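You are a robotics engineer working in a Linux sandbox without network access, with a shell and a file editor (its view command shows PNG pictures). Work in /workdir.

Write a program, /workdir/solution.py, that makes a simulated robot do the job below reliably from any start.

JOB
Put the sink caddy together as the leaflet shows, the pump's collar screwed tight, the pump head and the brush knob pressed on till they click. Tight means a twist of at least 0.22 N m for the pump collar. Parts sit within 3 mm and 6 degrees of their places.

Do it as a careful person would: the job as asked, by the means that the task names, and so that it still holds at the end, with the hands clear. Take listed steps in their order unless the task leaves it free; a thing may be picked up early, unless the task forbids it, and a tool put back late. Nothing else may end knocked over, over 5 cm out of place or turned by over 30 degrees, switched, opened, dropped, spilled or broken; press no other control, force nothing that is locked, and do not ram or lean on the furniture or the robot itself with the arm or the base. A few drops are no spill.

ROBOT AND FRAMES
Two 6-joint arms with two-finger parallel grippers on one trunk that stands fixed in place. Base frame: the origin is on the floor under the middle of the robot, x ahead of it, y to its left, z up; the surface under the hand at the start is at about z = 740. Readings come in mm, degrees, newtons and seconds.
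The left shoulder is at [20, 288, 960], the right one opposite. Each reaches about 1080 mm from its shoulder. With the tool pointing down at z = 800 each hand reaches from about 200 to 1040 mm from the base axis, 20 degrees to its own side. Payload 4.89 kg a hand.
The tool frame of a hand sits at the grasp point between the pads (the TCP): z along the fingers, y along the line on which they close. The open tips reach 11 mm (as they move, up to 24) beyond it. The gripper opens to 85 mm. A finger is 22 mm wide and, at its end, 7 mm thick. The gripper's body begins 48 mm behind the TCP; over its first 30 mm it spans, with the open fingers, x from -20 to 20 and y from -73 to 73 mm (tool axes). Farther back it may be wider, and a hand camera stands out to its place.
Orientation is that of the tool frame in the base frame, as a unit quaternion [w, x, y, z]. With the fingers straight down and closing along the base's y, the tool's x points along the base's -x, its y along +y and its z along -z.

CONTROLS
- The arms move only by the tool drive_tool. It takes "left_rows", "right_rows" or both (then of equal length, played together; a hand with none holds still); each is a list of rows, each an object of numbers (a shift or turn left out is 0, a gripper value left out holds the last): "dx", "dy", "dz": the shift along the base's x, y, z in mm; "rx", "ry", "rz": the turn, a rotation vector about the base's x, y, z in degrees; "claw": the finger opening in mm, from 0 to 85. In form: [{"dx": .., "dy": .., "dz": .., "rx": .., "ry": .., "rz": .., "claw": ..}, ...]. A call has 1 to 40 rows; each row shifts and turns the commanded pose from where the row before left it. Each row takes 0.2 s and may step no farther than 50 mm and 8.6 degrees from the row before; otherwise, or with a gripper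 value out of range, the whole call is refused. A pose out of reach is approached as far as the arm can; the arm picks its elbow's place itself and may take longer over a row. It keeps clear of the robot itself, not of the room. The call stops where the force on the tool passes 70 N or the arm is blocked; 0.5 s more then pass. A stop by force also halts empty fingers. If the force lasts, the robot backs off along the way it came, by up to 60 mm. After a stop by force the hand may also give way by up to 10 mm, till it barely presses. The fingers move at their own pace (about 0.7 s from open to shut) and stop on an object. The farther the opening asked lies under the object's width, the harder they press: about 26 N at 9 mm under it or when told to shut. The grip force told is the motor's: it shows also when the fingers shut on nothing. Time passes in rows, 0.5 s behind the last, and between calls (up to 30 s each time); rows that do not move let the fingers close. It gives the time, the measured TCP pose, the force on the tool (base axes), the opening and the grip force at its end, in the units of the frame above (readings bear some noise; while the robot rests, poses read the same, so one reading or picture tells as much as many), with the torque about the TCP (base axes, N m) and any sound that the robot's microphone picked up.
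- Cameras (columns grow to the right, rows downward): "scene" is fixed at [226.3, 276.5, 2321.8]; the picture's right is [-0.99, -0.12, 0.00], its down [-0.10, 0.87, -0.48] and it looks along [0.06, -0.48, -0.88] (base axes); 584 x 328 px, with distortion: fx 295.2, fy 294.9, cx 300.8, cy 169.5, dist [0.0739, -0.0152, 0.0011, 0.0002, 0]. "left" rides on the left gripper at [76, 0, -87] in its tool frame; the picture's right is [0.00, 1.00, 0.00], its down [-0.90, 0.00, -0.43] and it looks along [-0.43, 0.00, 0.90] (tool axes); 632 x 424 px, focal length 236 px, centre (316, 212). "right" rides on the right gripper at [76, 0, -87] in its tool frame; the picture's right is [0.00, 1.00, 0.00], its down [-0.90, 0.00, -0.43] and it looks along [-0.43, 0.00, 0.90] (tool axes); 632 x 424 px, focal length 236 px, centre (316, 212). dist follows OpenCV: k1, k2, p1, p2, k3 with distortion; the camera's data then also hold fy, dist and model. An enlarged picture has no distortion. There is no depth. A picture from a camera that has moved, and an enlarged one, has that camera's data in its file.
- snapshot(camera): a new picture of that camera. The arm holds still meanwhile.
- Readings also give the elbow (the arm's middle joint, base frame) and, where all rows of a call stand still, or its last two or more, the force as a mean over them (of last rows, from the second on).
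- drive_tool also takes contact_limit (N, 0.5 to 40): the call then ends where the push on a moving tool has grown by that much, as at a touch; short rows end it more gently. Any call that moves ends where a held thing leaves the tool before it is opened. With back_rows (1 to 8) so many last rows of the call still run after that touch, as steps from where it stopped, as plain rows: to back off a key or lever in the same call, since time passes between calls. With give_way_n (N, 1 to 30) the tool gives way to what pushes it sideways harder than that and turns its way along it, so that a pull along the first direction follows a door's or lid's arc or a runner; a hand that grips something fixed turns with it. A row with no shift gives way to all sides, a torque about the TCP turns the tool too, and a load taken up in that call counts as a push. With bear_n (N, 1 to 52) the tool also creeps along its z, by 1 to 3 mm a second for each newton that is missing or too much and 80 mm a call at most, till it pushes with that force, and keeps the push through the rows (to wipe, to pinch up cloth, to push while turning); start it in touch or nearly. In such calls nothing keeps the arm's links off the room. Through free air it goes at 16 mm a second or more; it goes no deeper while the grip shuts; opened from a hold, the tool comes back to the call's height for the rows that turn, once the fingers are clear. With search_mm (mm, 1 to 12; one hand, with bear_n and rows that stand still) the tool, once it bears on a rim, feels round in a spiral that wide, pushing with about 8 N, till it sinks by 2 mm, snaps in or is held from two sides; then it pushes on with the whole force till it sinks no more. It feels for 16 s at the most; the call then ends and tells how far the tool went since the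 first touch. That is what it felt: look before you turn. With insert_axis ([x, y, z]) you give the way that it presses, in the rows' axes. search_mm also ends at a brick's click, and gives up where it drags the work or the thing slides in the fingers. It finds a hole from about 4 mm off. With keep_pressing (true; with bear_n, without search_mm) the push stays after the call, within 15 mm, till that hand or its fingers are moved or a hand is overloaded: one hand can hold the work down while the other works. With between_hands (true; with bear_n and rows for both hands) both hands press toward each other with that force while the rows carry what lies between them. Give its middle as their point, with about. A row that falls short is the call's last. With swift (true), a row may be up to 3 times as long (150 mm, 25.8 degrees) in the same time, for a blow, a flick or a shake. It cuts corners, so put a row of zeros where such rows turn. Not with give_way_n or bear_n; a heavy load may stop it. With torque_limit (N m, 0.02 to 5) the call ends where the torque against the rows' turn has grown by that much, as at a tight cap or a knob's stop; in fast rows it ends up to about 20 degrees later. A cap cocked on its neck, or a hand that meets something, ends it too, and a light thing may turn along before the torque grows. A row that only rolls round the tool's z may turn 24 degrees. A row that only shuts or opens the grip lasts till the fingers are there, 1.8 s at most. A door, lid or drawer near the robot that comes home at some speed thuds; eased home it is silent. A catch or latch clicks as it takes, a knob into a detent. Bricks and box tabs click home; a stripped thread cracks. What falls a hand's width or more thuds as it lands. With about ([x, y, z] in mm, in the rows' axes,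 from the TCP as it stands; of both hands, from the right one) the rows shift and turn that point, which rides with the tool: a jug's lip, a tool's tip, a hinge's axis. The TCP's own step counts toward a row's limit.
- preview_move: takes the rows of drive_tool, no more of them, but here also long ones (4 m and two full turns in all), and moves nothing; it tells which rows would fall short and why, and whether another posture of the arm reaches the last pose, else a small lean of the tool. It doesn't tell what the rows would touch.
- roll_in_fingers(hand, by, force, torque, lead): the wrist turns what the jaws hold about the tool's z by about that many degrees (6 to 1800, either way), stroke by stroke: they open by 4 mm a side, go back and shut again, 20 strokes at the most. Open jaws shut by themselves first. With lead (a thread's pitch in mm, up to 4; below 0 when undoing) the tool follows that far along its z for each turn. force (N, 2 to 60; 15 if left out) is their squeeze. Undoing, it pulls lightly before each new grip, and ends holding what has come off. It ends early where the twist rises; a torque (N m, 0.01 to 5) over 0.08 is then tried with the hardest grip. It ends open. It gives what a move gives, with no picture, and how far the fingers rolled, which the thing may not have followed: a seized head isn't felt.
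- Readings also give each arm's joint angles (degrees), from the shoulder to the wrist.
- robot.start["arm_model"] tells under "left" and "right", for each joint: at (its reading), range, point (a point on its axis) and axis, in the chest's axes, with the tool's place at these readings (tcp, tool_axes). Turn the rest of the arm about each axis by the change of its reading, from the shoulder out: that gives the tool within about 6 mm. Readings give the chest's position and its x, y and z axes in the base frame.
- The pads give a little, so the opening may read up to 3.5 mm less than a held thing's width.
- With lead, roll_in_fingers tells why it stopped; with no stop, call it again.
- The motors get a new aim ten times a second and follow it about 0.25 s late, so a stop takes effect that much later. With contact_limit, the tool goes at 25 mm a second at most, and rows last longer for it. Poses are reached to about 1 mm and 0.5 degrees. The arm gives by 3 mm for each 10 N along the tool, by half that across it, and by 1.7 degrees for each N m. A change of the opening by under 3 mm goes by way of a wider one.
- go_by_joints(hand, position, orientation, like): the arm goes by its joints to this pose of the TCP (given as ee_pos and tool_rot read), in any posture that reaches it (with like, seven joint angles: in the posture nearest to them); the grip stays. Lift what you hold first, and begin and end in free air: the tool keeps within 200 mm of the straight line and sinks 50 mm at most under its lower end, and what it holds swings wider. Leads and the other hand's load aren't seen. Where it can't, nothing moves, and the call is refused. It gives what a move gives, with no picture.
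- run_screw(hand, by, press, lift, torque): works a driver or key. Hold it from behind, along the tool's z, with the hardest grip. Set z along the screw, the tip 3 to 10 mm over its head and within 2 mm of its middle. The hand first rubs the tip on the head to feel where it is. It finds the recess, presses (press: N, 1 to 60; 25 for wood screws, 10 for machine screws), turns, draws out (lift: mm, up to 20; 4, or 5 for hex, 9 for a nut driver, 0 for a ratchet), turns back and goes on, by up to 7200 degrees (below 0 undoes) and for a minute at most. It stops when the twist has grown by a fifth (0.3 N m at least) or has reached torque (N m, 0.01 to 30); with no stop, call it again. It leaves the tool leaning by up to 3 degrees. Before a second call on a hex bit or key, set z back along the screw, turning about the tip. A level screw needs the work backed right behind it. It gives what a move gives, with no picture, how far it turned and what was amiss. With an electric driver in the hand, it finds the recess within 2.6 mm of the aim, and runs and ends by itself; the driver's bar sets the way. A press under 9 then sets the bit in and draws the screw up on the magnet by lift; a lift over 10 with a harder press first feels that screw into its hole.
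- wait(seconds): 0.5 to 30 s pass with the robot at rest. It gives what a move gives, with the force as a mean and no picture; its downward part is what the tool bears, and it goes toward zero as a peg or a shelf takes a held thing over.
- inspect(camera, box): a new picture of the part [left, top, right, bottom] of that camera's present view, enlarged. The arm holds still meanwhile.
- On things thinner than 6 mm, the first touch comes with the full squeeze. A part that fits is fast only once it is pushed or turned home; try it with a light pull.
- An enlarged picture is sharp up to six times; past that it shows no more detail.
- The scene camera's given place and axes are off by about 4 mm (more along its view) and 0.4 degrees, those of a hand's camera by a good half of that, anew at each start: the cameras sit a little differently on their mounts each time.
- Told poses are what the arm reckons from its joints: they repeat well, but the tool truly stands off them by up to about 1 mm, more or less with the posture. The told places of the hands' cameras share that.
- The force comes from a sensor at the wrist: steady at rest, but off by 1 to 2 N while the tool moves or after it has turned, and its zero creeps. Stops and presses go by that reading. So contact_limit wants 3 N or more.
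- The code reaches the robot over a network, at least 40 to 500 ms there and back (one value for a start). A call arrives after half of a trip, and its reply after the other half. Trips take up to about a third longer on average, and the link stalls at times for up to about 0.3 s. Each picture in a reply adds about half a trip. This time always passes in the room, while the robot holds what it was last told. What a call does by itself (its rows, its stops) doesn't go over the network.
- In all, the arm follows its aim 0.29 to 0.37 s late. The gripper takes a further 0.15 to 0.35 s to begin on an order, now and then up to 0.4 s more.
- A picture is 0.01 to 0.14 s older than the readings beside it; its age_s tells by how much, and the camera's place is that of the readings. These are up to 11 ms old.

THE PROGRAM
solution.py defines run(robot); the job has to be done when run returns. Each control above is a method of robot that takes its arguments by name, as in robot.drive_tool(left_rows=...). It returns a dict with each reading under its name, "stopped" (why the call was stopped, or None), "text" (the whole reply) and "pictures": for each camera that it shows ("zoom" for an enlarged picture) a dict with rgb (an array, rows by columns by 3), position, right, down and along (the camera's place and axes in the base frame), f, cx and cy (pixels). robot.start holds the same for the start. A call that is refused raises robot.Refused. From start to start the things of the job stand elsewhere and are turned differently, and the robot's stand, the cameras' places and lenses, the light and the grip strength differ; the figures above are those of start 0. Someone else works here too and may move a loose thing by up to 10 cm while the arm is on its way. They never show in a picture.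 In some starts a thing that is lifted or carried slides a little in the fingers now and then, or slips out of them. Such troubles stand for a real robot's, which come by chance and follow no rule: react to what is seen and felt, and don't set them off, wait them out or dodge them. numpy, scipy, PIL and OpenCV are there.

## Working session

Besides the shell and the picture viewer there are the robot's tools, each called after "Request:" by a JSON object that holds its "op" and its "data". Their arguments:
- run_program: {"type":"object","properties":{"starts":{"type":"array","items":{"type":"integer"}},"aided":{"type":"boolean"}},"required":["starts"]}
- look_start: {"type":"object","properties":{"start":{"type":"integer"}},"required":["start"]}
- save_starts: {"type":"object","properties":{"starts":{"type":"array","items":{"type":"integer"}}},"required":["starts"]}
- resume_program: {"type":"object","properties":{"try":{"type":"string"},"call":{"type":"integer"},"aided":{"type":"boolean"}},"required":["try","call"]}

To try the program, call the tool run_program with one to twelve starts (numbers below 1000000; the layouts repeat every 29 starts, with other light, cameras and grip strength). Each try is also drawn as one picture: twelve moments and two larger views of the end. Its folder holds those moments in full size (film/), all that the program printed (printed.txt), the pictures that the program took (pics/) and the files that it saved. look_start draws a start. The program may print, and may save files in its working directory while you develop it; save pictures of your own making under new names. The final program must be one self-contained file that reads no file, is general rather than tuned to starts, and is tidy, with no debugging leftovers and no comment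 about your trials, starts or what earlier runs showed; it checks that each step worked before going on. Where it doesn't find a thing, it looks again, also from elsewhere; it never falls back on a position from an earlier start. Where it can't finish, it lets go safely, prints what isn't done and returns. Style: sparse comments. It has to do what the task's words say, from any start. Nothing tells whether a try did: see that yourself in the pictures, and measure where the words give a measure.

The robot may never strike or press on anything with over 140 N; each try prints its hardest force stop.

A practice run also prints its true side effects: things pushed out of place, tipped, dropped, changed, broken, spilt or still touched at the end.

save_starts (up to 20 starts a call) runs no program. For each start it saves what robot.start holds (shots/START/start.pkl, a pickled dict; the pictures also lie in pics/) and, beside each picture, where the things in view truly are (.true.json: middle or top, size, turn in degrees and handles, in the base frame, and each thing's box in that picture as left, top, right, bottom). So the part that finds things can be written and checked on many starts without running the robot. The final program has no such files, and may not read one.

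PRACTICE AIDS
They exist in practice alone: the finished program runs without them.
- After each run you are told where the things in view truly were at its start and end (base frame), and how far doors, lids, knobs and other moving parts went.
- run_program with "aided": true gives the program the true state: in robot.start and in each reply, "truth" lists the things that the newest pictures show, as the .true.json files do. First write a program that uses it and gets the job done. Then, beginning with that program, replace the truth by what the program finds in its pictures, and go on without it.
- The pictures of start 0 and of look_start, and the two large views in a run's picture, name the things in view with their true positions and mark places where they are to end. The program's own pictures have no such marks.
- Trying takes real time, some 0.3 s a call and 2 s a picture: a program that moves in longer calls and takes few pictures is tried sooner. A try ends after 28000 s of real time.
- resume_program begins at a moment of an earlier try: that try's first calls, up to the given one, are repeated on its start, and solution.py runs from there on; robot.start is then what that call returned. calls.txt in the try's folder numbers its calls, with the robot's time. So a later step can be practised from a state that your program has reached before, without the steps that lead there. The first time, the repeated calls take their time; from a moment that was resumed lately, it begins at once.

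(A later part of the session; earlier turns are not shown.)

```bash
cd /workdir && cat src/j_job.py | tail -n +291; cat src/b_parts.py
```

```text
        while arm.holding not in self.fastened and not any('snap' in s or 'click' in s for s in arm.sounds):
            if not forces:
                raise Trouble(f'the {arm.holding} does not click')
            push(forces.pop(0))
        self.fastened.add(arm.holding)
        push(14)
        held, seat = arm.pose @ arm.in_hand, self.seat(arm.holding)
        R = seat.R if STEPS[arm.holding].period else align(held.axis, Z) @ held.R
        arm.feel(Pose((*seat.p[:2], held.p[2] + 0.3), R) @ arm.in_hand.inv(), 6)

    def screw(self):
        """Turns the held collar down its thread, stroke by stroke, until the twist is high enough."""
        arm, centre, first = self.arm, self.poses['collar'].p, self.arm.pose
        width = arm.width
        thread = np.clip(centre[2] - self.seat('collar').p[2] + THREAD, 1, THREAD)

        def at(degrees, sunk):
            return first.turned(turn(-Z, degrees), centre) + -min(sunk, thread) * Z

        def limit(way):
            tools = stack([at(way * degrees, thread) for degrees in range(10, 130, 10)])
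            gap = self.scene.gap(*arm.balls(tools, width + RELEASE), ['collar']).min(1)
            return way * 10 * np.cumprod((arm.posture(tools)[0] > 3) & (gap > 0)).sum()

        low, high = limit(-1), limit(1)
        free_run = (thread - 2) * 360 / PITCH
        now, turned, stopped = 0.0, 0.0, False
        for _ in range(120):
            sunk = min(turned * PITCH / 360, thread - 1)
            if now > high - (20 if stopped else 12):
                arm.let_go(width + RELEASE)
                arm.follow([at(a, sunk) for a in np.linspace(now, low, int(abs(now - low) / 8) + 2)[1:]])
                now = low
            if stopped:
                if self.tighten(centre, width, min(high - now, 28)):
                    self.fastened.add('collar')
                    return
                way, stopped = 0, False
            else:
                if not arm.holding:
                    arm.move_exactly(at(now, sunk))
                    arm.grip('collar', width)
                swift = turned < free_run - 10
                way = min(high - now, free_run - turned if swift else 45)
                steps = np.linspace(0, way, int(way / (8 if swift else 1.3)) + 2)[1:]
                stopped = arm.follow([at(now + a, sunk + a * PITCH / 360) for a in steps],
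                                     torque_limit=0.4 if swift else 0.13)
            way = wrap(-rotvec(arm.pose.R @ at(now + way / 2, 0).R.T)[2]) + way / 2
            now, turned = now + way, turned + way
            self.poses['collar'] = Pose(centre - min(turned * PITCH / 360, thread) * Z)
            if turned > free_run + 1000:
                break
        raise Trouble('the collar does not get tight')

    def tighten(self, centre, width, degrees):
        """Nudges the collar on; the twist is the wrist's torque less what it reads with the fingers open."""
        arm = self.arm
        arm.let_go(width + RELEASE)
        arm.drive([{}] * 3)
        idle = arm.moment[2]
        arm.grip('collar', width)
        for _ in range(int(degrees / NUDGE)):
            arm.follow([arm.pose.turned(turn(-Z, NUDGE), centre)])
            if arm.moment[2] - idle > TWIST + 0.03:
                break
        loaded = arm.moment[2]
        arm.let_go(width + RELEASE)
        arm.drive([{}] * 3)
        return loaded - arm.moment[2] > TWIST

    def sits(self, name, leeway=1):
        """Whether a part, as last seen, is in its place."""
        step, pose, seat, middle = STEPS[name], self.poses[name], self.seat(name), SHAPES[name].height / 2 * Z
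        off, lean = (pose.apply(middle) - seat.apply(middle)) / leeway, angle(pose.axis, Z)
        return (length(off[:2]) < {'piston': 1.1, 'brush': 1.7}.get(name, 2.2) and abs(off[2]) < 2.2
                and (min(lean, 180 - lean) if step.reversible else lean) < 4.5 * leeway
                and (not step.period or abs(wrap(pose.yaw - seat.yaw, step.period)) < 4.5 * leeway))

    def check(self, name):
        """Whether a part sits in its place, as seen from close by."""
        parent = self.mooring(name)[0]
        if name == 'spring':
            del self.poses[name]
            view = self.look(parent, [], 0)
            self.measure(parent)
            if coil_shows(self.poses[parent], view) < 0.06:
                raise Trouble('the spring is not in the barrel')
            self.poses[name] = self.seat(name)
            return True
        views = self.measure(name)
        pose = self.poses[parent]
        quality, pose = refine(parent, pose, Pose(pose.p), views, self.poses, (2, 2, 0, 0, 0, 0))
        if quality > 0.5:
            self.poses[parent] = pose
        return self.sits(name, 1.25 if self.regrips[name] > 1 else 1)

    def carry(self, name, place):
        """One carry toward a place, which is asked for anew as things are measured; tells whether it got there."""
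        parent, fitting, arms = self.mooring(name)[0], place == self.seat, self.arms
        for measured in (False, True):
            target = place(name)
            cost, *plan = plan_transfer(self.scene, self.arms, name, target, arms)
            if not np.isfinite(cost) and self.fresh != name:
                self.use_nearer(name)
                self.measure(name)
                return self.carry(name, place)
            if not np.isfinite(cost):
                self.forget(name)
                raise Trouble(f'no way to grasp the {name}')
            start, goal, grasp = plan
            if not measured:
                self.use(start.arm)
                arms = [start.arm]
                if fitting and goal.pose is target and self.fresh != parent and not self.sits(name, 6):
                    self.measure(parent)
                self.measure(name)
        self.take(name, start, grasp)
        if name in self.fastened:
            self.press(target)
            self.leave()
        elif name == 'collar' and length(self.poses[name].p - target.p + 6 * Z) < 7:
            self.screw()
            self.withdraw()
        else:
            del self.poses[name]
            self.rise(16)
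            self.look_at_held()
            if fitting and goal.pose is target:
                self.insert(name, goal.part[grasp], goal.drop[grasp])
            else:
                self.set_down(goal.part[grasp])
        return goal.pose is target

    def in_the_way(self, name):
        """A loose part that lies on the named one, in its place, or so near that the fingers cannot get at it."""
        def graspable(part, *ignore):
            return any(np.isfinite(Reach(self.scene, arm, part, self.poses[part], ignore=ignore).cost).any()
                       for arm in self.arms)

        loose = [other for other in STEPS if other != name and other in self.poses and other not in self.done]
        ends = stack([self.poses[name], self.seat(name)])
        P = (ends[:, None] + np.arange(4, 70, 5)[:, None] * Z).apply(SHAPES[name].skin)
        for other in loose:
            if SHAPES[other].distance(self.poses[other].local(P)).min() < -1.5:
                return other
        if not graspable(name):
            return next((other for other in loose if graspable(name, other) and graspable(other)), None)

    def aside(self, name):
        return resting(name, STEPS[name].rests[0], free_spots(self.scene, self.arms, name)[0])

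    def advance(self, name):
        """Brings a part one move nearer to its place; tells whether it is seen to sit there."""
        for needed in ('caddy', name):
            if needed not in self.poses:
                raise Trouble(f'the {needed} is not in sight')
        if self.sits(name, 2) and (name in self.fastened or name not in FAST):
            self.use_nearer(name)
            if self.check(name):
                return True
        if self.in_the_way(name):
            self.use_nearer(name)
            self.measure(name)
        other = self.in_the_way(name)
        if other:
            self.carry(other, self.aside)
        return not other and self.carry(name, self.seat) and self.check(name)

    def recover(self):
        """Puts back what the hand holds, or else lowers it on the spot, and gets the hand clear."""
        arm, name = self.arm, self.arm.holding
        self.fresh = None
        with suppress(Trouble):
            if arm.loaded and name not in self.poses:
                self.rise(16)
                self.set_down(self.origin, 40 * (name in IN_RACK))
        with suppress(Trouble):
            if arm.loaded and name not in self.poses:
                arm.feel(arm.pose + (TABLE - lowest(name, arm.pose @ arm.in_hand)) * Z, 4)
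        if arm.holding and not arm.loaded:
            self.poses.pop(name, None)
            arm.holding = None
        self.leave()

    def work(self):
        """Fits the missing parts in their order; tells whether all are in."""
        in_doubt = not self.poses
        while len(self.done) < len(STEPS):
            name = next(name for name in STEPS if name not in self.done)
            self.tries[name] += 1
            if self.tries[name] > TRIES:
                return False
            try:
                if in_doubt:
                    self.take_stock()
                in_doubt = False
                if self.advance(name):
                    self.done.append(name)
            except (Trouble, self.robot.Refused) as trouble:
                print(f'{name}: {trouble}')
                in_doubt = True
                with suppress(Trouble):
                    self.recover()
        return True

    def assemble(self):
        self.scene.map([arm.view(self.robot.start['pictures'][arm.side]) for arm in self.arms])
        self.park(self.arms[1])
        while self.work() and self.origin is not None:
            # The head and the knob have play, so they are looked at again after the last grip.
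            self.done, self.origin = [name for name in self.done if not STEPS[name].snaps], None
        self.park(self.arm)


def run(robot):
    job = Job(robot)
    try:
        job.assemble()
    except (Trouble, robot.Refused) as trouble:
        print(trouble)
    missing = [name for name in STEPS if name not in job.done]
    print(f'not done: {", ".join(missing)}' if missing else 'done')


# ---------------------------------------------------------------- the parts

SHAPES = {
    'caddy': Shape([block(120, 41.8, 0, 3.4, seen=False), block(120, 41.8, 3.4, 31.4)],
                   [rim(27.1, 27.1, 0, 31.4, (-83.1, 0)), bore(29.2, 31.4, at=(-12, 0)),
                    rim(41.2, 33.2, 0, 31.4, (73.1, 0))],
                   [block(27.1, 27.1, 11, 200, at=(-83.1, 0)), lathe((29.2, 11), (29.2, 200), at=(-12, 0)),
                    block(41.2, 33.2, 11, 200, at=(73.1, 0))]),
    'rack': Shape([block(54.8, 59.8, 0, 21.5), lathe((8, 21.5), (8, 60), at=(25, 30)),
                   block(2.5, 24, 22, 36, at=(18.7, -30), seen=False),
                   block(2.5, 24, 22, 36, at=(31.3, -30), seen=False)],
                  [bore(7, 21.5, at=(-27.5, y)) for y in (-30, 30)]),
    'bottle': Shape([Solid([(z, 26 - cut, 26 - cut, 5.8 - cut) for z, cut in
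                            ((0, 4), (4, 0), (82.8, 0), (85.5, 0.7), (87.4, 2.7), (88.2, 5.3))]),
                     lathe((13.8, 88.2), (13.8, 107.5), (13.3, 108))], [bore(10.35, 107.85)]),
    'seal': Shape([lathe((13.3, 0), (14.25, 0.8), (14.25, 7.2), (13.3, 8))], [bore(11.03, 8)]),
    'barrel': Shape([lathe((3.1, 0), (3.1, 47), (9.85, 52.5), (9.85, 100)),
                     lathe((14.15, 100), (14.15, 103.5), (13.65, 104))],
                    [bore(7.9, 104), bore(6.7, 102.8), bore(6.7, 55)], [lathe((6.9, 50), (6.9, 200))]),
    'spring': Shape([lathe((5.55, 0), (5.55, 33.5))]),
    'piston': Shape([lathe((5.5, 0), (6.25, 0.8), (6.25, 14)), lathe((4.5, 14), (4.5, 49), (3.5, 50))]),
    'collar': Shape([lathe((18.3, 0), (18.3, 26.3), (18, 26.4), (18, 29))],
                    [bore(18.05, 29), bore(6, 29), bore(18.1, 0, facing=-Z), bore(15, 0, facing=-Z)]),
    'head': Shape([lathe((13, 0), (13, 19.8), (10.8, 22)),
                   Solid([(z, 4.5 - cut, 14 - cut, 0) for z, cut in ((13.6, 1.2), (14.8, 0), (19, 0), (20.2, 1.2))],
                         at=(0, -26))]),
    'cup': Shape([lathe((26.9, 0), (27.85, 0.9), (27.85, 36.2))], [bore(27.75, 36.2), bore(25.8, 36.2)],
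                 [lathe((25.8, 4), (25.8, 200))]),
    'brush': Shape([lathe((21.5, 0), (21.5, 23.5), seen=False),
                    lathe((21.5, 23.5), (22.55, 24.5), (22.55, 43.3), (19.5, 46.5)),
                    lathe((6, 46.5), (6, 57), (4.7, 58.4))]),
    'knob': Shape([lathe((13, 0), (12, 14), (18, 22.7), (18, 36.6), (16.4, 40.4), (10, 44.5), (3, 46))]),
    'grid': Shape([block(39.9, 31.8, 0, 3), block(38, 29, 3, 6.4, seen=False),
                   block(1.6, 26, 3, 32, at=(6.4, 0)), block(1.6, 26, 3, 32, at=(-6.4, 0))],
                  [rim(1.6, 26, 0, 32, (x, 0)) for x in (-6.4, 6.4)]
                  + [rim(13.1, 1.5, 0, 6.4, (x, y)) for x in (-24.5, 24.5) for y in (-27, 0, 27)]),
    'fin': Shape([Solid([(z, 2.9, b, 0) for z, b in
                         ((0, 29.7), (59.6, 29.7), (65.3, 28.6), (70.2, 25.3), (73.5, 20.4), (74.6, 14.7))])]),
}


class Fitting:
    """How a part goes in: on which parent and where, and how it may be held and laid down.

    entry: height over the seat where it meets the parent; drop: height from which it may be let go;
    period: turn about its axis after which it looks the same, 0 if round;
    holds: level (or point), width and heading of each line on which the fingers may close, some with a penalty;
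    rests: tilts, some with a spin about its axis, in which it may lie or be laid on the table.
    """

    def __init__(self, parent, seat, entry, drop, holds, rests=(0, 90), period=0, reversible=False, snaps=False):
        self.parent, self.seat, self.entry, self.drop = parent, np.array(seat, float), entry, drop
        self.holds = [(np.array(at) if np.ndim(at) else at * Z, width, across, sum(penalty) + 0.3 * rank ** 0.5)
                      for rank, (at, width, across, *penalty) in enumerate(holds)]
        self.rests = [turn(Y, rest[0]) @ turn(Z, rest[1]) if np.ndim(rest) else turn(Y, rest) for rest in rests]
        self.period, self.reversible, self.snaps = period, reversible, snaps


STEPS = {
    'bottle': Fitting('caddy', (-83.1, 0, 11), 21, 0, [(70, 52, 90), (50, 52, 90)], period=90),
    'seal': Fitting('bottle', (0, 0, 108), 0, 0, [(5.2, 28, 90)], reversible=True),
    'barrel': Fitting('bottle', (0, 0, 16), 100, 46, [(102, 28, 90), (84, 19, 90), (70, 19, 90)], (84, 180)),
    'spring': Fitting('barrel', (0, 0, 55), 49, 38, [(27, 11.1, 90)], reversible=True),
    'piston': Fitting('barrel', (0, 0, 89), 15, 0, [(40, 9, 90), (31, 9, 90)], (0, 93)),
    'collar': Fitting('barrel', (0, 0, 87), 52, 0, [(16, 36.5, 90)], (0, 90, 180)),
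    'head': Fitting('piston', (0, 0, 39), 11, 0,
                    [(12, 26, a + half) for a in (0, 20, -20, 40, -40, 55, -55) for half in (0, 180)]
                    + [((x, -13.5, 16), 53, a, 4) for x in (-3, 3) for a in (-90, 90)]
                    + [(3, 26, a, 24) for a in (78, 102, -78, -102)],
                    (0, (90, 12), (-90, -12), 180), period=360, snaps=True),
    'cup': Fitting('caddy', (-12, 0, 11), 21, 6, [(29.5, 56, 90), (18, 56, 90)], (0, 90, 180)),
    'brush': Fitting('cup', (0, 0, 4), 32, 6, [(37, 45, 90), (53, 12, 90)], (0, 90, 141)),
    'knob': Fitting('brush', (0, 0, 46), 12, 0, [(29.5, 35.5, 90)], (0, 90, 77, 180), snaps=True),
    'grid': Fitting('caddy', (73.1, 0, 11), 21, 6, [(22, 16, 0), (27, 52, 90), (1.5, 63.6, 90)],
                    (0, 25, 138, (101, 90), 180), period=180),
    'fin': Fitting('grid', (0, 0, 3), 29, 6, [(60, 5.8, 0), (48, 60, 90), ((2, 0, 48), 60, 90, 4)],
                   (0, 90, (90, 90)), period=180),
}
# Where parts sit once they are fast, counted from a part that is then still in sight.
FAST = {'collar': ('bottle', (0, 0, 94)), 'head': ('collar', (0, 0, 50)), 'knob': ('cup', (0, 0, 50))}
```

```bash
cd /workdir && cat src/g_scene.py src/h_plan.py
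```

```text
# ---------------------------------------------------------------- what stands where

CELL, ROOMY = 8.0, 30.0
GROUND = np.array([[(x, y, TABLE) for y in np.arange(-1000, 1000, CELL)] for x in np.arange(0, 1500, CELL)])
MID_REACH = (780, 0, TABLE)


def filled_hull(cells):
    mask = np.zeros(GROUND.shape[:2], np.uint8)
    return cv2.fillConvexPoly(mask, cv2.convexHull(np.int32(cells[:, ::-1])), 1) > 0


def distance_to(mask):
    return np.minimum(cv2.distanceTransform(np.uint8(~mask), cv2.DIST_L2, cv2.DIST_MASK_PRECISE), 999) * CELL


def cell_of(P, grid):
    index = np.rint((P - GROUND[0, 0]) / CELL).astype(int)[..., :grid.ndim]
    return grid[tuple(np.moveaxis(np.clip(index, 0, np.array(grid.shape) - 1), -1, 0))]


class Scene:
    def __init__(self):
        self.poses = {}
        self.inland = self.field = None

    def bare(self, view):
        """At half size, the pixels that show the table or a known part."""
        mask = np.uint8(view.likeness('table', view.rgb(view.pixels(2))) > 0.5)
        for name, pose in self.poses.items():
            mask |= view.cover(pose.apply(SHAPES[name].corners))
        return cv2.morphologyEx(mask, cv2.MORPH_OPEN, np.ones((3, 3))) * view.unhidden

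    def apart(self, name, pose, views):
        """From 0 to 1, how far a part on the table has only bare table and known parts round it in the pictures."""
        corners, shares = pose.apply(SHAPES[name].corners), []
        if name not in STEPS or corners[:, 2].min() > TABLE + 8 or not views:
            return 1
        for view in views:
            hull = view.cover(corners)
            ring = cv2.dilate(hull, None, iterations=int(3 * view.f / length(pose.p - view.camera.p)) + 1) > hull
            shares.append(self.bare(view)[ring].sum() / (view.unhidden[ring].sum() + 1))
        return min(np.mean(shares) + 0.1, 1)

    def map(self, views):
        """Finds the table, and the room that walls and things other than the parts may fill."""
        masks = [self.bare(view) for view in views]

        def seen_through(P):
            return np.any([sample(mask, view.project(P) / 2) > 230 for view, mask in zip(views, masks)], 0)

        free = seen_through(GROUND)
        labels, count = ndimage.label(ndimage.binary_dilation(ndimage.binary_opening(free), iterations=3))
        if not count:
            raise Trouble('no table in sight')
        cells = np.argwhere(free & (labels == np.bincount(labels.ravel())[1:].argmax() + 1))
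        table = filled_hull(cells)
        self.inland = distance_to(~table) - distance_to(table)

        levels = np.arange(0, 400, CELL, np.float32)
        height = np.zeros(table.shape)
        taken = table & ~free
        clear = seen_through(GROUND[taken][:, None] + levels[:, None] * Z)
        height[taken] = np.where(clear.any(1), levels[clear.argmax(1)], levels[-1])
        height = np.minimum(height, np.minimum(30 + 2 * distance_to(free), 270))

        own = (np.array([(x, y) for x in (0, 480) for y in (-560, 560)]) - GROUND[0, 0, :2]) / CELL
        height += np.minimum(0.8 * distance_to(filled_hull(np.r_[cells, own])), 270)
        depths = {a: GROUND[table] @ turn(Z, a) @ X for a in range(-60, 61)}
        square = max(depths, key=lambda a: (depths[a] < depths[a].min() + 2 * CELL).sum())
        for a in {square - 90, square, square + 90} & set(depths):
            height[GROUND @ turn(Z, a) @ X > depths[a].max()] = np.inf
        across = np.stack([distance_to(level < height) for level in levels])
        self.field = np.stack([np.hypot(across[k::-1], levels[:k + 1, None, None]).min(0) - CELL / 2
                               for k in range(len(levels))], -1)

    def gap_to_parts(self, P, radius, ignore=()):
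        radius = np.broadcast_to(radius, P.shape[:-1])
        gap = np.full(radius.shape, ROOMY)
        low = P[..., 2] - radius < TABLE + 180 + ROOMY
        P, radius, least = P[low], radius[low], gap[low]
        for name, pose in self.poses.items():
            if name not in ignore:
                corners = pose.apply(SHAPES[name].corners)
                near = np.flatnonzero(P[:, 2] - radius < corners[:, 2].max() + least)
                outside = length(P[near] - np.clip(P[near], corners.min(0), corners.max(0)))
                near = near[outside - radius[near] < np.maximum(least[near], 0.1)]
                least[near] = np.minimum(least[near], SHAPES[name].distance(pose.local(P[near])) - radius[near])
        gap[low] = least
        return gap

    def gap(self, P, radius, ignore=()):
        """The room between balls and everything else, up to ROOMY."""
        fixed = np.minimum(P[..., 2] - TABLE, cell_of(P, self.field))
        return np.minimum(fixed - radius, self.gap_to_parts(P, radius, ignore))

    def open_ground(self, ignore):
        """For each cell of the table, how far the nearest thing or edge is."""
        room = np.minimum(self.inland - 25, self.field[..., 0])
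        for name, pose in self.poses.items():
            if name != ignore:
                outline_cells = (pose.apply(SHAPES[name].corners) - GROUND[0, 0])[:, :2] / CELL
                room = np.minimum(room, distance_to(filled_hull(np.rint(outline_cells))))
        return room


# ---------------------------------------------------------------- planning

# Places on a pad that may take a part: offset from its middle, distance from its tip, cost.
PAD_SPOTS = ((0, 12, 0), (0, 7, 0.2), (0, 3.6, 1), (7, 3.4, 1.6), (-7, 3.4, 1.6))
SPARE_OPENINGS = ((22, 0), (13, 0.15), (7, 0.8))
RELEASE, HOVER, STAND_OFF, ALOFT = 8, 15, 60, TABLE + 145


def opened(grasp, width, spare):
    balls = hand_balls(round(min(width + spare, OPEN)))
    return grasp.apply(balls[:, :3]), balls


@lru_cache(None)
def grasps_of(name):
    """Tool poses in the part's frame, their widths and their costs."""
    shape, found = SHAPES[name], []
    choices = product(STEPS[name].holds, range(-165, 181, 15), PAD_SPOTS)
    for (point, width, across, penalty), pitch, (x, bite, cost) in choices:
        R = turn(Z, across - 90) @ turn(Y, pitch) @ DOWN
        grasp = Pose(point - R @ (x, 0, tip_reach(width) - bite), R)
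        P, balls = opened(grasp, width, 0)
        shut = shape.distance(P) - balls[:, 3] - balls[:, 4] + 1.6
        P, balls = opened(stack([grasp.back(d) for d in (0, 12, 24)]), width, RELEASE)
        if min(shut.min(), (shape.distance(P) - balls[:, 3] - balls[:, 4]).min()) > 0:
            found.append((grasp, width, cost + penalty))
    grasps, widths, costs = zip(*found)
    return stack(grasps), np.array(widths), np.array(costs)


def levelled(pose):
    """The pose of a round part, spun about its axis so that its y axis is level."""
    return Pose(pose.p, turn(Z, heading(pose.axis)) @ turn(Y, angle(pose.axis, Z)))


def alike(name, pose):
    """All poses in which the part looks as it does in this one."""
    step = STEPS[name]
    turns = [Pose(R=turn(Z, a)) for a in range(0, 360, step.period or 15)]
    if step.reversible:
        turns += [flipped(name) @ spin for spin in turns]
    return (pose if step.period else levelled(pose)) @ stack(turns)


def crowding(gap, comfort):
    return np.where(gap < 0, np.inf, np.maximum(1 - gap / comfort, 0) ** 2)


class Reach:
    """For each grasp of a part in one pose: what it costs an arm, and with which tool pose and opening."""

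    def __init__(self, scene, arm, name, pose, seat=False, ignore=()):
        step = STEPS[name]
        grasps, widths, costs = grasps_of(name)
        self.arm, self.pose = arm, pose
        parts = alike(name, pose)
        tools = parts[None] @ grasps[:, None]
        rise = step.entry + HOVER if seat else 50
        lifts = np.array([0, 6, 12, 20, 30, 38, 46, 70, rise] if seat else [0, 15])
        lifts = lifts[lifts <= rise]
        left, roll, _ = arm.posture(tools)
        left = np.min([left, arm.posture(tools + rise * Z)[0], arm.posture(tools.back(STAND_OFF))[0]], 0)
        tilt, askew = angle(tools.axis, -Z), abs(tools.R[..., 2, 1])
        cost = (tilt / 35) ** 2 + (roll / 200) ** 2 + 4 * askew + crowding(left, 25) + costs[:, None] / 2
        cost[(tilt > 67) | (askew > 0.55)] = np.inf
        spare, drop = np.zeros(cost.shape), np.zeros(cost.shape)

        def gap(poses, opening):
            return scene.gap(*arm.balls(poses, min(opening, OPEN)), (name, *ignore))

        for width in set(widths):
            at = np.isfinite(cost) & (widths == width)[:, None]
            if at.any():
                tool, first = tools[at], np.flatnonzero(lifts <= (step.drop if seat else 0))
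                shut = np.array([gap(tool + lift * Z, width).min(1) for lift in lifts])
                shut = np.minimum.accumulate(shut[::-1])[::-1][first]
                prices = 1.5 * crowding(shut, 4) + lifts[first, None] / 25
                drop[at], cost[at] = lifts[prices.argmin(0)], cost[at] + prices.min(0)
                at &= np.isfinite(cost)
            if at.any():
                tool = tools[at] + drop[at][:, None] * Z
                way = stack([tool.back(d) for d in (0, 15, 35, STAND_OFF)])
                choices = np.array([(RELEASE, 0)] if seat else SPARE_OPENINGS)
                gaps = np.array([gap(way, width + extra).min(0) for extra in choices[:, 0]])
                prices = crowding(gaps.min(2), 4) + crowding(gaps[..., PAD_BALLS:].min(2), 12) + choices[:, 1:]
                spare[at], cost[at] = choices[prices.argmin(0), 0], cost[at] + prices.min(0)
        best = np.arange(len(cost)), cost.argmin(1)
        self.cost, self.tool, self.part = cost[best], tools[best], parts[best[1]]
        self.opening, self.drop, self.width = np.minimum(widths + spare[best], OPEN), drop[best], widths


def cheapest(starts, goals):
    """The best pair of reaches of one arm with a common grasp: cost, start, goal and grasp."""
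    pairs = [((a.cost + b.cost).min(), a, b, (a.cost + b.cost).argmin())
             for a in starts for b in goals if a.arm is b.arm]
    return min(pairs, key=lambda pair: pair[0], default=(np.inf,))


def free_spots(scene, arms, name):
    room = scene.open_ground(name) - SHAPES[name].radius
    far = [length((GROUND * arm.mirror - ARM_BASE)[..., :2]) for arm in arms]
    spots = []
    for distance in (np.maximum(*far), *far):
        value = np.minimum(room, 70) - np.maximum(distance - 800, 0) / 3 - length(GROUND - scene.poses[name].p) / 40
        spots.append(GROUND.reshape(-1, 3)[np.where(room > 10, value, -np.inf).argmax()])
        room = np.where(length(GROUND - spots[-1]) < 60, 0, room)
    return spots


def plan_transfer(scene, arms, name, seat, pickers):
    """The next carry that brings a part to its seat: straight there, or first to a free spot on the table."""
    step = STEPS[name]
    starts = [Reach(scene, arm, name, scene.poses[name]) for arm in pickers]
    goals = [Reach(scene, arm, name, seat, True) for arm in arms]
    direct = cheapest(starts, goals)
    if direct[0] < 8 or not any(np.isfinite(start.cost).any() for start in starts):
        return direct
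    spots, stops, best = free_spots(scene, arms, name), [], direct
    for R in step.rests[:3]:
        yaws = range(0, 360 if lying(R) else step.period or 1, 45)
        for spot, yaw in product(spots, yaws):
            pose = resting(name, turn(Z, yaw) @ R, spot)
            stops.append(([Reach(scene, arm, name, pose) for arm in arms], 4 if lying(R) else 1))
        onward = [cheapest(stop, goals)[0] + price for stop, price in stops]
        onward = [min([cost] + [cheapest(stop, later)[0] + price + rest for (later, _), rest in zip(stops, onward)])
                  for (stop, price), cost in zip(stops, onward)]
        for (stop, _), rest in zip(stops, onward):
            cost, *carry = cheapest(starts, stop)
            if cost + rest < best[0]:
                best = cost + rest, *carry
        if np.isfinite(best[0]):
            break
    return best


def clearance(scene, arm, tools):
    gap = scene.gap(*arm.balls(tools, arm.opening)).min(-1)
    if arm.holding:
        shape = SHAPES[arm.holding]
        P = np.r_[thinned(shape.skin, 80), thinned(shape.corners, 32)]
        gap = np.minimum(gap, scene.gap((tools @ arm.in_hand).apply(P), 0).min(-1))
    return gap


def plan_route(scene, arm, goal):
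    """Poses that lead the tool to the goal, rising over what is in the way."""
    line = arm.between(arm.pose, goal, 14)
    lifts = np.arange(-216, 330, 12)
    zero = np.flatnonzero(lifts == 0)[0]
    tools = line[:, None] + lifts[:, None] * Z
    left = arm.posture(tools)[0]
    left -= (np.cumprod(left[:, zero] < 0) * left[:, zero])[:, None]
    straight = clearance(scene, arm, line)
    if left[:, zero].min() > -6 and straight.min() >= min(ROOMY - 2, straight[0], straight[-1]) - 0.5:
        if length((goal.p - arm.pose.p)[:2]) < 70 or (not arm.holding and line.p[:, 2].min() > ALOFT - 10):
            return line[1:]
    z = tools.p[..., 2]
    usable = (left > -6) & (z > TABLE) & (z < TABLE + 380)
    gap = np.full(z.shape, -100.0)
    gap[usable] = clearance(scene, arm, tools[usable])
    cost = 20 * (1 - gap / ROOMY) ** 3
    cost += (z - TABLE) / 300 if arm.holding else np.maximum(ALOFT - z, 0) / 60
    least = np.full((len(line), 1), 3.0)
    least[-2:] = min(3, straight[-1] - 1)
    least[:4] = np.minimum(least[:4], straight[0] - 1)
    cost = np.where(gap < least, 1e6, cost + 0.15)

    total, came = np.where(lifts == 0, 0, np.inf), []
    for column in cost:
        climb = np.cumsum(column) - column / 2
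        ways = total[:, None] + abs(climb - climb[:, None]) + (column + column[:, None]) / 2
        came.append(ways.argmin(0))
        total = ways.min(0)
    if total[zero] >= 1e6:
        return None
    route, level = [], zero
    for k in reversed(range(len(line))):
        route.append(tools[k, level])
        if came[k][level] != level:
            level = came[k][level]
            route.append(tools[k, level])
    return route[-2::-1]


def viewpoints(scene, arm, name, earlier, slant):
    """Tool poses from which the hand's camera sees a part, from another side than in the earlier views."""
    P = scene.poses[name].apply(thinned(SHAPES[name].skin, 40))
    middle = (P.min(0) + P.max(0)) / 2
    outward = heading(middle - ARM_BASE * arm.mirror)
    leans = (0, 0), (20, 0), (38, 0), (25, 60), (25, -60)
    turns = [arm.pose.R] + [turn(Z, outward + side) @ turn(Y, -lean) @ turn(Z, roll - side) @ DOWN
                            for (lean, side), roll in product(leans, (0, -55, 55, -110, 110, 160))]
    offsets = lattice((0, 42, 84), (0, -58, 58), 1.1 * SHAPES[name].radius + np.array([37, 62, 97, 132, 182, 252]))
    tools = stack([Pose(middle - R @ offset, R) for R in turns for offset in offsets])
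    tools = tools[(arm.posture(tools)[0] > 2) & (tools.p[:, 2] < TABLE + 360)]
    cost = 2 * crowding(clearance(scene, arm, tools) - 8, 20)
    tools, cost = tools[np.isfinite(cost)], cost[np.isfinite(cost)]

    P = thinned(P[scene.gap_to_parts(P, 0, [name]) >= min(1, scene.gap_to_parts(P, 0, [name]).max())], 14)
    eyes, local = tools.apply(CAMERA.p), tools.local(P).reshape(-1, 3)
    q = CAMERA.local(local)
    hidden = hand_hides(local, arm.opening) | (abs(q[:, :2]) * FOCAL > 0.46 * PICTURE * q[:, 2:]).any(1)
    rays = P[:, None] + unit(eyes[:, None] - P)[:, :, None] * np.geomspace(5, 150, 14)[:, None]
    hidden = hidden.reshape(-1, len(P)) | (scene.gap_to_parts(rays, 0, [name]) < 0).any(2)

    sight = eyes - middle
    turning = np.degrees(np.arccos(np.clip((np.einsum('nij,ij->n', tools.R, arm.pose.R) - 1) / 2, -1, 1)))
    cost += 6 * hidden.mean(1) + length(sight) / 120 + ((angle(sight, Z) - slant) / (5 + slant / 2)) ** 2
    cost += length(tools.p - arm.pose.p) / 400 + turning / 90 + np.maximum(ALOFT - tools.p[:, 2], 0) / 25
    for view in earlier:
        cost += np.maximum(32 - angle(sight, view.camera.p - middle), 0) / 6
    return tools[np.argsort(cost)[:6]]
```

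```bash
cd /workdir && cat src/d_view.py src/f_arm.py; cat par.sh; cat t43.py; cat xdrop.py
```

```text
# ---------------------------------------------------------------- pictures

# Ranges of greenness, warmth and brightness, counted from those of the table.
COLOURS = {
    'table': ((-0.05, 0.06), (-0.14, 0.17), (-1.3, 0.6)),
    'caddy': ((-0.15, -0.07), (-0.08, 0.17), (-0.7, 1)),
    'rack': ((-0.12, -0.01), (0.14, 0.6), (-0.8, 0.5)),
    'bottle': ((-0.2, 0.25), (0.62, 2.2), (-2, 0)),
    'seal': ((-0.8, -0.27), (0.5, 1.4), (-1.7, 0.2)),
    'barrel': ((-0.15, -0.06), (-0.15, 0.18), (-0.65, 1)),
    'spring': ((-0.16, -0.035), (-0.15, 0.14), (-0.9, 0.7)),
    'piston': ((-0.24, 0), (-1.3, -0.35), (-1.3, 0.3)),
    'collar': ((-0.24, -0.07), (-0.15, 0.29), (-0.95, 0.9)),
    'head': ((-0.18, -0.01), (-0.12, 0.08), (-1.8, -0.25)),
    'cup': ((-0.19, -0.06), (-0.15, 0.14), (-1.1, 0.9)),
    'brush': ((-0.12, -0.02), (0.24, 0.58), (-0.9, 0.5)),
    'knob': ((-0.2, -0.07), (0.26, 0.56), (-1.5, -0.3)),
    'grid': ((-0.17, -0.07), (-0.26, 0.01), (-1.9, -0.3)),
    'fin': ((0.035, 0.26), (-0.7, 0.1), (-1.3, 0.1)),
}
SCATTER = np.r_[np.zeros((1, 6)), np.random.default_rng(0).uniform(-1, 1, (199, 6))]


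def tints(rgb):
    """Greenness, warmth and brightness on a log scale; the first two hardly change in a shadow."""
    return np.log(rgb + 12) @ np.float32([[-1 / 2, 1, 1 / 3], [1, 0, 1 / 3], [-1 / 2, -1, 1 / 3]])


def sample(image, uv, border=cv2.BORDER_CONSTANT):
    flat = uv.reshape(-1, 2).astype(np.float32)
    grid = np.pad(flat, ((0, -len(flat) % 512 or 512), (0, 0))).reshape(-1, 512, 2)
    values = cv2.remap(image, grid, None, cv2.INTER_LINEAR, borderMode=border)
    return values.reshape(-1, *image.shape[2:])[:len(flat)].reshape(uv.shape[:-1] + image.shape[2:])


def contrast(a, b):
    return 24 * length(np.sqrt(a + 20) - np.sqrt(b + 20))


class View:
    def __init__(self, picture, tool, mount, opening, usual_tint=None):
        self.image = cv2.GaussianBlur(np.ascontiguousarray(picture['rgb'], np.uint16) * 256, (0, 0), 0.8)
        self.f, self.centre = picture['f'], np.array([picture['cx'], picture['cy']]) - 0.5
        self.size = np.array(self.image.shape[1::-1])
        self.tool, self.camera, self.opening, self.held = tool, tool @ mount, opening, {}
        tint = tints(self.rgb(self.pixels(6)))
        green = (abs(tint[..., 0] - 0.14) < 0.07) & (abs(tint[..., 1] - 0.12) < 0.3) & (tint[..., 2] > 4.2)
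        self.table_tint = np.median(tint[green], 0) if green.mean() > 0.06 else None
        self.reference = np.float32(next(t for t in (self.table_tint, usual_tint, (0.12, 0.13, 5)) if t is not None))

    def pixels(self, step):
        return np.stack(np.meshgrid(*(np.arange(0.0, n, step) for n in self.size)), -1)

    def project(self, P):
        q = self.camera.local(P)
        return q[..., :2] / np.maximum(q[..., 2:], 1) * self.f + self.centre

    def shows(self, P):
        uv = self.project(P)
        shown = (uv > 3).all(1) & (uv < self.size - 4).all(1)
        shown[shown] = ~hand_hides(self.tool.local(P[shown]), self.opening)
        return shown

    @cached_property
    def unhidden(self):
        """A mask, at half size, of what the hand leaves in sight."""
        uv = self.pixels(8) + 3.5
        rays = np.c_[(uv.reshape(-1, 2) - self.centre) / self.f, np.ones(uv.size // 2)]
        shown = np.uint8(255 * self.shows(self.camera.apply(500 * rays))).reshape(uv.shape[:2])
        return cv2.erode(cv2.resize(shown, tuple(self.size // 2), interpolation=cv2.INTER_NEAREST), None)

    def cover(self, P):
        """A mask, at half size, of the hull of the points P."""
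        mask = np.zeros_like(self.unhidden)
        if self.camera.local(P)[:, 2].min() > 30:
            cv2.fillConvexPoly(mask, cv2.convexHull(np.int32(self.project(P) / 2 + 0.5)), 1)
        return cv2.dilate(mask, np.ones((5, 5)))

    def rgb(self, uv):
        return sample(self.image, uv, cv2.BORDER_REPLICATE) / np.float32(256)

    def likeness(self, name, rgb):
        """How well colours fit that of the named thing, from 0 to 1."""
        tint, (low, high) = tints(rgb) - self.reference, np.float32(COLOURS[name]).T
        inside = np.minimum(tint - low, high - tint) / np.float32([0.025, 0.1, 0.2])
        return np.clip(np.minimum(np.minimum(inside[..., 0], inside[..., 1]), inside[..., 2]) + 0.5, 0, 1)

    def steps(self, uv, normal, reach):
        """The strongest steps of colour across each point: their offsets in pixels, and their strengths."""
        s = np.arange(-np.ceil(reach) - 2, np.ceil(reach) + 3)
        line = uv[:, None] + s[:, None] * normal[:, None]
        beside = (normal[:, ::-1] * [1, -1])[:, None]
        profile = sum(self.rgb(line + k * beside) for k in (-1, 0, 1)) / 3
        slope = contrast(profile[:, 2:], profile[:, :-2])
        a, b, c = slope[:, :-2], slope[:, 1:-1], slope[:, 2:]
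        offset = s[2:-2] + np.clip(0.5 * (a - c) / np.minimum(a - 2 * b + c, -1e-6), -1, 1)
        strength = ((b >= a) & (b > c)) * b ** 2 / (b ** 2 + 10 ** 2) * (0.7 + 0.3 * b / (b.max(1)[:, None] + 1e-6))
        best = np.argsort(-strength, 1)[:, :5]
        return np.take_along_axis(offset, best, 1), np.take_along_axis(strength, best, 1)


class Edges:
    """Model edges in a picture: their places, outward normals, and pixels moved across per mm of shift."""

    def __init__(self, view, P, tangent, outward):
        self.view, self.P, self.uv = view, P, view.project(P)
        flow = (view.project(P + 0.1 * np.eye(3)[:, None]) - self.uv).transpose(1, 2, 0) / 0.1
        normal = unit(np.einsum('nij,nj->ni', flow, tangent))[:, ::-1] * [1, -1]
        pull = np.einsum('ni,nij->nj', normal, flow)
        sign = np.where((pull * outward).sum(1) < 0, -1, 1)[:, None]
        self.normal, self.pull, self.scale = normal * sign, pull * sign, length(pull)

    def sides(self, P, gap):
        """The colours just inside and just outside the edges, were they at the places P."""
        uv, across = self.view.project(P), self.normal * np.hypot(gap * self.scale, 1)[:, None]
        return self.view.rgb(uv - across), self.view.rgb(uv + across)

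    def terms(self, frame, reach, weight):
        J = np.c_[self.pull @ frame.R, np.radians(np.cross(self.P - frame.p, self.pull)) @ frame.R]
        steps = self.view.steps(self.uv, self.normal, reach * np.median(self.scale) + 2)
        noise = np.hypot(0.8, self.scale * np.maximum(length(self.P - self.view.camera.p) - 220, 0) / 200)
        return J, self.scale, noise, *steps, weight * np.ones(len(J))


def nudged(pose, move, frame):
    R = Rotation.from_rotvec(move[..., 3:] @ frame.R.T, degrees=True).as_matrix()
    return pose.turned(R, frame.p) + move[..., :3] @ frame.R.T


def lattice(*axes):
    return np.stack(np.meshgrid(*axes, indexing='ij'), -1).reshape(-1, len(axes))


def settle(J, scale, noise, offset, strength, weight, spread, start, reach):
    """The small move that best lays the edges on the steps near them, and the support they then have."""
    free = spread > 0
    A, prior = J[:, free], 1 / spread[free] ** 2

    def match(moves, blur):
        sigma = np.hypot(blur * scale, noise)
        gap = offset - (moves @ J.T)[..., None]
        likely = strength * np.exp(-0.5 * (gap / sigma[:, None]) ** 2)
        best = likely.argmax(2)[..., None]
        return *(np.take_along_axis(values, best, 2)[..., 0] for values in (weight[:, None] * likely, gap)), sigma

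    moves = SCATTER * np.minimum(2 * spread, reach * scale.mean() / (abs(J).max(0) + 1e-9))
    moves = moves[[0, *np.argsort(-match(moves, reach / 5)[0].sum(1))[:7]]]
    for blur in np.geomspace(max(reach / 3.5, 0.2), 0.2, 6):
        support, gap, sigma = match(moves, blur)
        weighted = A.T * (support / sigma ** 2)[:, None]
        push = weighted @ gap[..., None] - (prior * (start + moves)[:, free])[..., None]
        moves[:, free] += np.linalg.solve(weighted @ A + np.diag(prior), push)[..., 0]
    support = support.sum(1) / weight.sum()
    best = (support - 0.004 * (start + moves)[:, free] ** 2 @ prior).argmax()
    return moves[best], support[best]


def calibrate(pictures, opening):
    """The camera's pose in the tool's frame, from pictures of the open fingers, and how well they fit."""
    ends = [(PAD_EDGES + [0, opening / 2, 0]) * [1, side, 1] for side in (1, -1)]
    fingers = [(View(picture, Pose(), CAMERA, opening), np.concatenate([np.linspace(a, b, 14) for a, b in lines]),
                np.repeat(unit(lines[:, 1] - lines[:, 0]), 14, 0)) for picture, lines in zip(pictures, ends)]
    spread, sideways, results = np.array([3, 3, 6, 0.3, 0.3, 0.3]), np.arange(-10, 10.1, 0.8), []
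    for depth in range(-12, 13, 4):
        shifts = lattice(sideways, sideways, depth)
        steps = [contrast(*Edges(view, P, T, T).sides(P + shifts[:, None] @ CAMERA.R.T, 0.7)) for view, P, T in fingers]
        total = np.r_[shifts[sum((step / (step + 30)).mean(1) for step in steps).argmax()], 0, 0, 0]
        for reach in (2, 1, 0.4):
            hand = nudged(Pose(), total, CAMERA)
            terms = [Edges(view, hand.apply(P), T, T).terms(CAMERA, reach, 20) for view, P, T in fingers]
            move, support = settle(*map(np.concatenate, zip(*terms)), spread, total, reach)
            total += move
        results.append((nudged(Pose(), total, CAMERA).inv() @ CAMERA, support))
    return max(results, key=lambda result: result[1])


# ---------------------------------------------------------------- an arm

ARM_BASE, REACH = np.array([60, -420, 960.0]), 806
WRIST_RADII = np.array([64, 50, 64, 50, 64, 50, 50, 50.0])


class Arm:
    def __init__(self, robot, side):
        self.robot, self.side = robot, side
        self.mirror = np.array([1, 1 if side == 'right' else -1, 1])
        self.mount, self.calibration, self.table_tint = CAMERA, 0, None
        self.holding, self.in_hand, self.width = None, None, 0
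        self.sounds = []
        self.read(robot.start)

    def read(self, reply):
        w, x, y, z = reply[f'{self.side}_tool_rot']
        self.pose = Pose(reply[f'{self.side}_ee_pos'], Rotation.from_quat([x, y, z, w]).as_matrix())
        self.opening = min(reply[f'{self.side}_grip_width'], OPEN)
        self.moment = np.array(reply[f'{self.side}_moment'])

    @property
    def loaded(self):
        return self.holding is not None and self.opening >= self.width - 4

    def posture(self, tool):
        """For tool poses: what is left to the arm's limits, the wrist's roll, and points along wrist and forearm."""
        z, x = tool.axis * self.mirror, tool.R[..., 0] * self.mirror
        third = tool.p * self.mirror - 242 * z - ARM_BASE
        out = length(third[..., :2])
        pan = np.arctan2(third[..., 1], third[..., 0]) - np.arcsin(133.3 / np.maximum(out, 134))
        across = np.stack([-np.sin(pan), np.cos(pan), 0 * pan], -1)
        link = unit(np.cross(z, across))
        second = third - 99.7 * link
        first = second - 133.3 * across
        roll = np.degrees(np.arctan2((np.cross(link, -x) * z).sum(-1), -(x * link).sum(-1))) * self.mirror[1]
        span, toward = length(first), unit(first)
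        bend = np.arccos(np.clip((span ** 2 + 392 ** 2 - 425 ** 2) / (2 * 392 * span), -1, 1))[..., None]
        forearm = np.cross(toward, across) * np.sin(bend) - toward * np.cos(bend)
        points = [third, (third + second) / 2, second, (second + first) / 2]
        points = np.stack(points + [first + d * forearm for d in (0, 70, 140, 210)], -2)
        left = np.min([REACH - span, 3 * (out - 250), 3 * (third[..., 0] - 150), 3 * (166 - abs(roll))], 0)
        return left, roll, (points + ARM_BASE) * self.mirror

    def balls(self, tool, opening):
        hand = hand_balls(round(opening))
        centres = np.concatenate([tool.apply(hand[:, :3]), self.posture(tool)[2]], -2)
        return centres, np.r_[hand[:, 3] + hand[:, 4], WRIST_RADII]

    def between(self, a, b, step):
        """Poses on the straight way from a to b, on which the wrist rolls within its range."""
        twist = heading(((align(a.axis, b.axis) @ a.R).T @ b.R)[:, 0])
        roll = self.posture(b)[1] - self.posture(a)[1]
        twist = roll + wrap(twist - roll)
        count = int(max(length(b.p - a.p) / step, np.hypot(twist, 1.3 * angle(a.axis, b.axis)) / 8)) + 1
        return stack([Pose(a.p + s * (b.p - a.p),
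                           align(a.axis, a.axis + s * (b.axis - a.axis)) @ a.R @ turn(Z, s * twist))
                      for s in np.linspace(0, 1, count + 1)])

    def drive(self, rows, **options):
        """Plays the rows; tells whether a limit among the options ended them."""
        for k in range(0, len(rows), 40):
            reply = self.robot.drive_tool(**{f'{self.side}_rows': rows[k:k + 40]}, **options)
            self.read(reply)
            self.sounds.append(str(reply.get('heard')))
            stopped = reply['stopped'] or ''
            if self.holding and (not self.loaded or 'left the tool' in stopped):
                raise Trouble(f'the {self.holding} slipped')
            if stopped and 'asked' not in stopped:
                raise Trouble(stopped)
            if stopped:
                return True
        return False

    def follow(self, poses, step=45, **options):
        rows, last = [], self.pose
        for pose in poses:
            move = np.r_[pose.p - last.p, rotvec(pose.R @ last.R.T)]
            count = int(max(length(move[:3]) / step, length(move[3:]) / 8.5)) + 1
            rows += [dict(zip(('dx', 'dy', 'dz', 'rx', 'ry', 'rz'), (move / count).tolist()))] * count
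            last = pose
        touched = self.drive(rows + [{}, {}], **options)
        if not touched and length(self.pose.p - last.p) > 12:
            raise Trouble(f'the {self.side} arm fell short')
        return touched

    def move(self, pose, step=45, **options):
        return self.follow(self.between(self.pose, pose, step)[1:], step, **options)

    def move_exactly(self, pose, step=15):
        for _ in range(2):
            self.move(pose, step)
            if length((self.pose.p - pose.p) * [1, 1, 0.4]) < 0.55:
                break

    def feel(self, pose, force, step=1.5):
        return self.move(pose, step, contact_limit=force)

    def grip(self, name, width):
        self.drive([{'claw': 0.0}])
        self.drive([{}, {}])
        if not -3.5 < self.opening - width < 2.5:
            raise Trouble(f'the fingers missed the {name}')
        self.holding, self.width = name, self.opening

    def set_fingers(self, opening):
        opening = float(min(opening, OPEN))
        if abs(opening - self.opening) > 1:
            self.drive([{'claw': opening}])

    def let_go(self, opening):
        self.holding = None
        self.set_fingers(opening)

    def picture(self, box):
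        box = [float(v) for v in box]
        for _ in range(3):
            picture = self.robot.inspect(camera=self.side, box=box)['pictures']['zoom']
            if np.percentile(picture['rgb'], 80) > 55:
                break
        return picture

    def box_round(self, P, margin):
        """The part of the picture that shows points given in the tool's frame."""
        q = self.mount.local(P)
        uv = q[:, :2] / np.maximum(q[:, 2:], 20) * FOCAL + PICTURE / 2
        share = ((np.ptp(uv, axis=0) + 2 * margin * FOCAL / np.median(q[:, 2])) / PICTURE).max()
        half = np.clip(share, 1 / 6, 0.9) * PICTURE / 2
        middle = np.clip((uv.min(0) + uv.max(0)) / 2, half, PICTURE - half)
        return np.r_[middle - half, middle + half]

    def view(self, picture):
        axes = np.array([picture[key] for key in ('right', 'down', 'along')]).T
        tool = Pose(self.pose.p, Rotation.from_matrix(axes @ CAMERA.R.T).as_matrix())
        return View(picture, tool, self.mount, self.opening, self.table_tint)

    def view_of(self, P, margin):
        return self.view(self.picture(self.box_round(self.pose.local(P), margin)))

    def calibrate(self):
        pictures = [self.picture(self.box_round([(0, y, 0)], 28)) for y in (46, -46)]
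        mount, support = calibrate(pictures, self.opening)
        if support > self.calibration:
            self.mount, self.calibration = mount, support
#!/bin/sh
export OMP_NUM_THREADS=1; (python $1 0 > a0.txt 2>&1 &  python $1 1 > a1.txt 2>&1; wait); cat a0.txt a1.txt
from t41 import *
C=[c for c in load_cases('odd',per=99) if (c['d'],c['name']) in (('040_298','collar'),('040_295','knob'),('040_291','cup'))]
ims=[]
for c in C:
    n,t=c['name'],c['truth']
    F=[]
    for y in range(0,360,10):
        R=turn(Z,y)@turn(Y,t['tilt']); g=Pose(np.array(t['centre'])-R@SHAPES[n].middle,R)
        F.append(refine(n,g,level_frame(n,g),c['views'],c['others'],(2,2,1,0,1,6)))
    q,p=best_of(F); S=sights(c['views'],n,p,c['others'],80); S0=sights(c['views'],n,c['p'],c['others'],80)
    sc=Scene(); sc.poses=c['others']
    print(n,c['ids'],'true q%.2f'%q,'colour',np.round([s.colour(p) for s in S],2),'score %.2f'%np.mean([s.score(stack([p]),1)[0] for s in S]),'pen %.1f'%np.quantile(sc.gap_to_parts(p.apply(SHAPES[n].skin),0,[n]),.04),'| wrong q%.2f'%c['q'],np.round([s.colour(c['p']) for s in S0],2),'score %.2f'%np.mean([s.score(stack([c['p']]),1)[0] for s in S0]))
    if c['ids'][0] in(271,487,183): ims+=[cv2.resize(overlay(v,{n:p},others=c['others']),(442,297)) for v in c['views']]
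cv2.imwrite('o.png',np.vstack([np.hstack(ims[k::2]) for k in (0,1)]))


# practice only: opens the fingers during a first carry
Dev.dropped=set(); Dev.rng=None
_travel=Job.travel
def _staged(j,goal,arm=None):
    a=arm or j.arm; n=a.holding
    if Dev.rng is None: Dev.rng=np.random.default_rng(int(np.int64(j.robot.start['pictures']['left']['rgb']).sum()))
    if n and n not in Dev.dropped:
        Dev.dropped.add(n)
        route=plan_route(j.scene,a,goal)
        if route is not None and Dev.rng.random()<{'head':1,'fin':.9,'grid':.8,'piston':.8,'collar':.8,'seal':.3,'bottle':.5}.get(n,.6):
            def drive(rows,**o):
                k=int(Dev.rng.integers(4,15)); rows=[dict(r) for r in (rows+[{}]*20)[:k+3]]; rows[k]['claw']=float(min(a.opening+7,85))
                a.read(j.robot.drive_tool(**{a.side+'_rows':rows+[{},{}]})); a.read(j.robot.drive_tool(**{a.side+'_rows':[{'claw':0.}]}))
                log('STAGED',n,ps(a.pose@a.in_hand),a.opening); raise Trouble('staged')
            a.drive=drive
            try: a.follow(route,20)
            finally: del a.drive
    return _travel(j,goal,arm)
Job.travel=_staged
```

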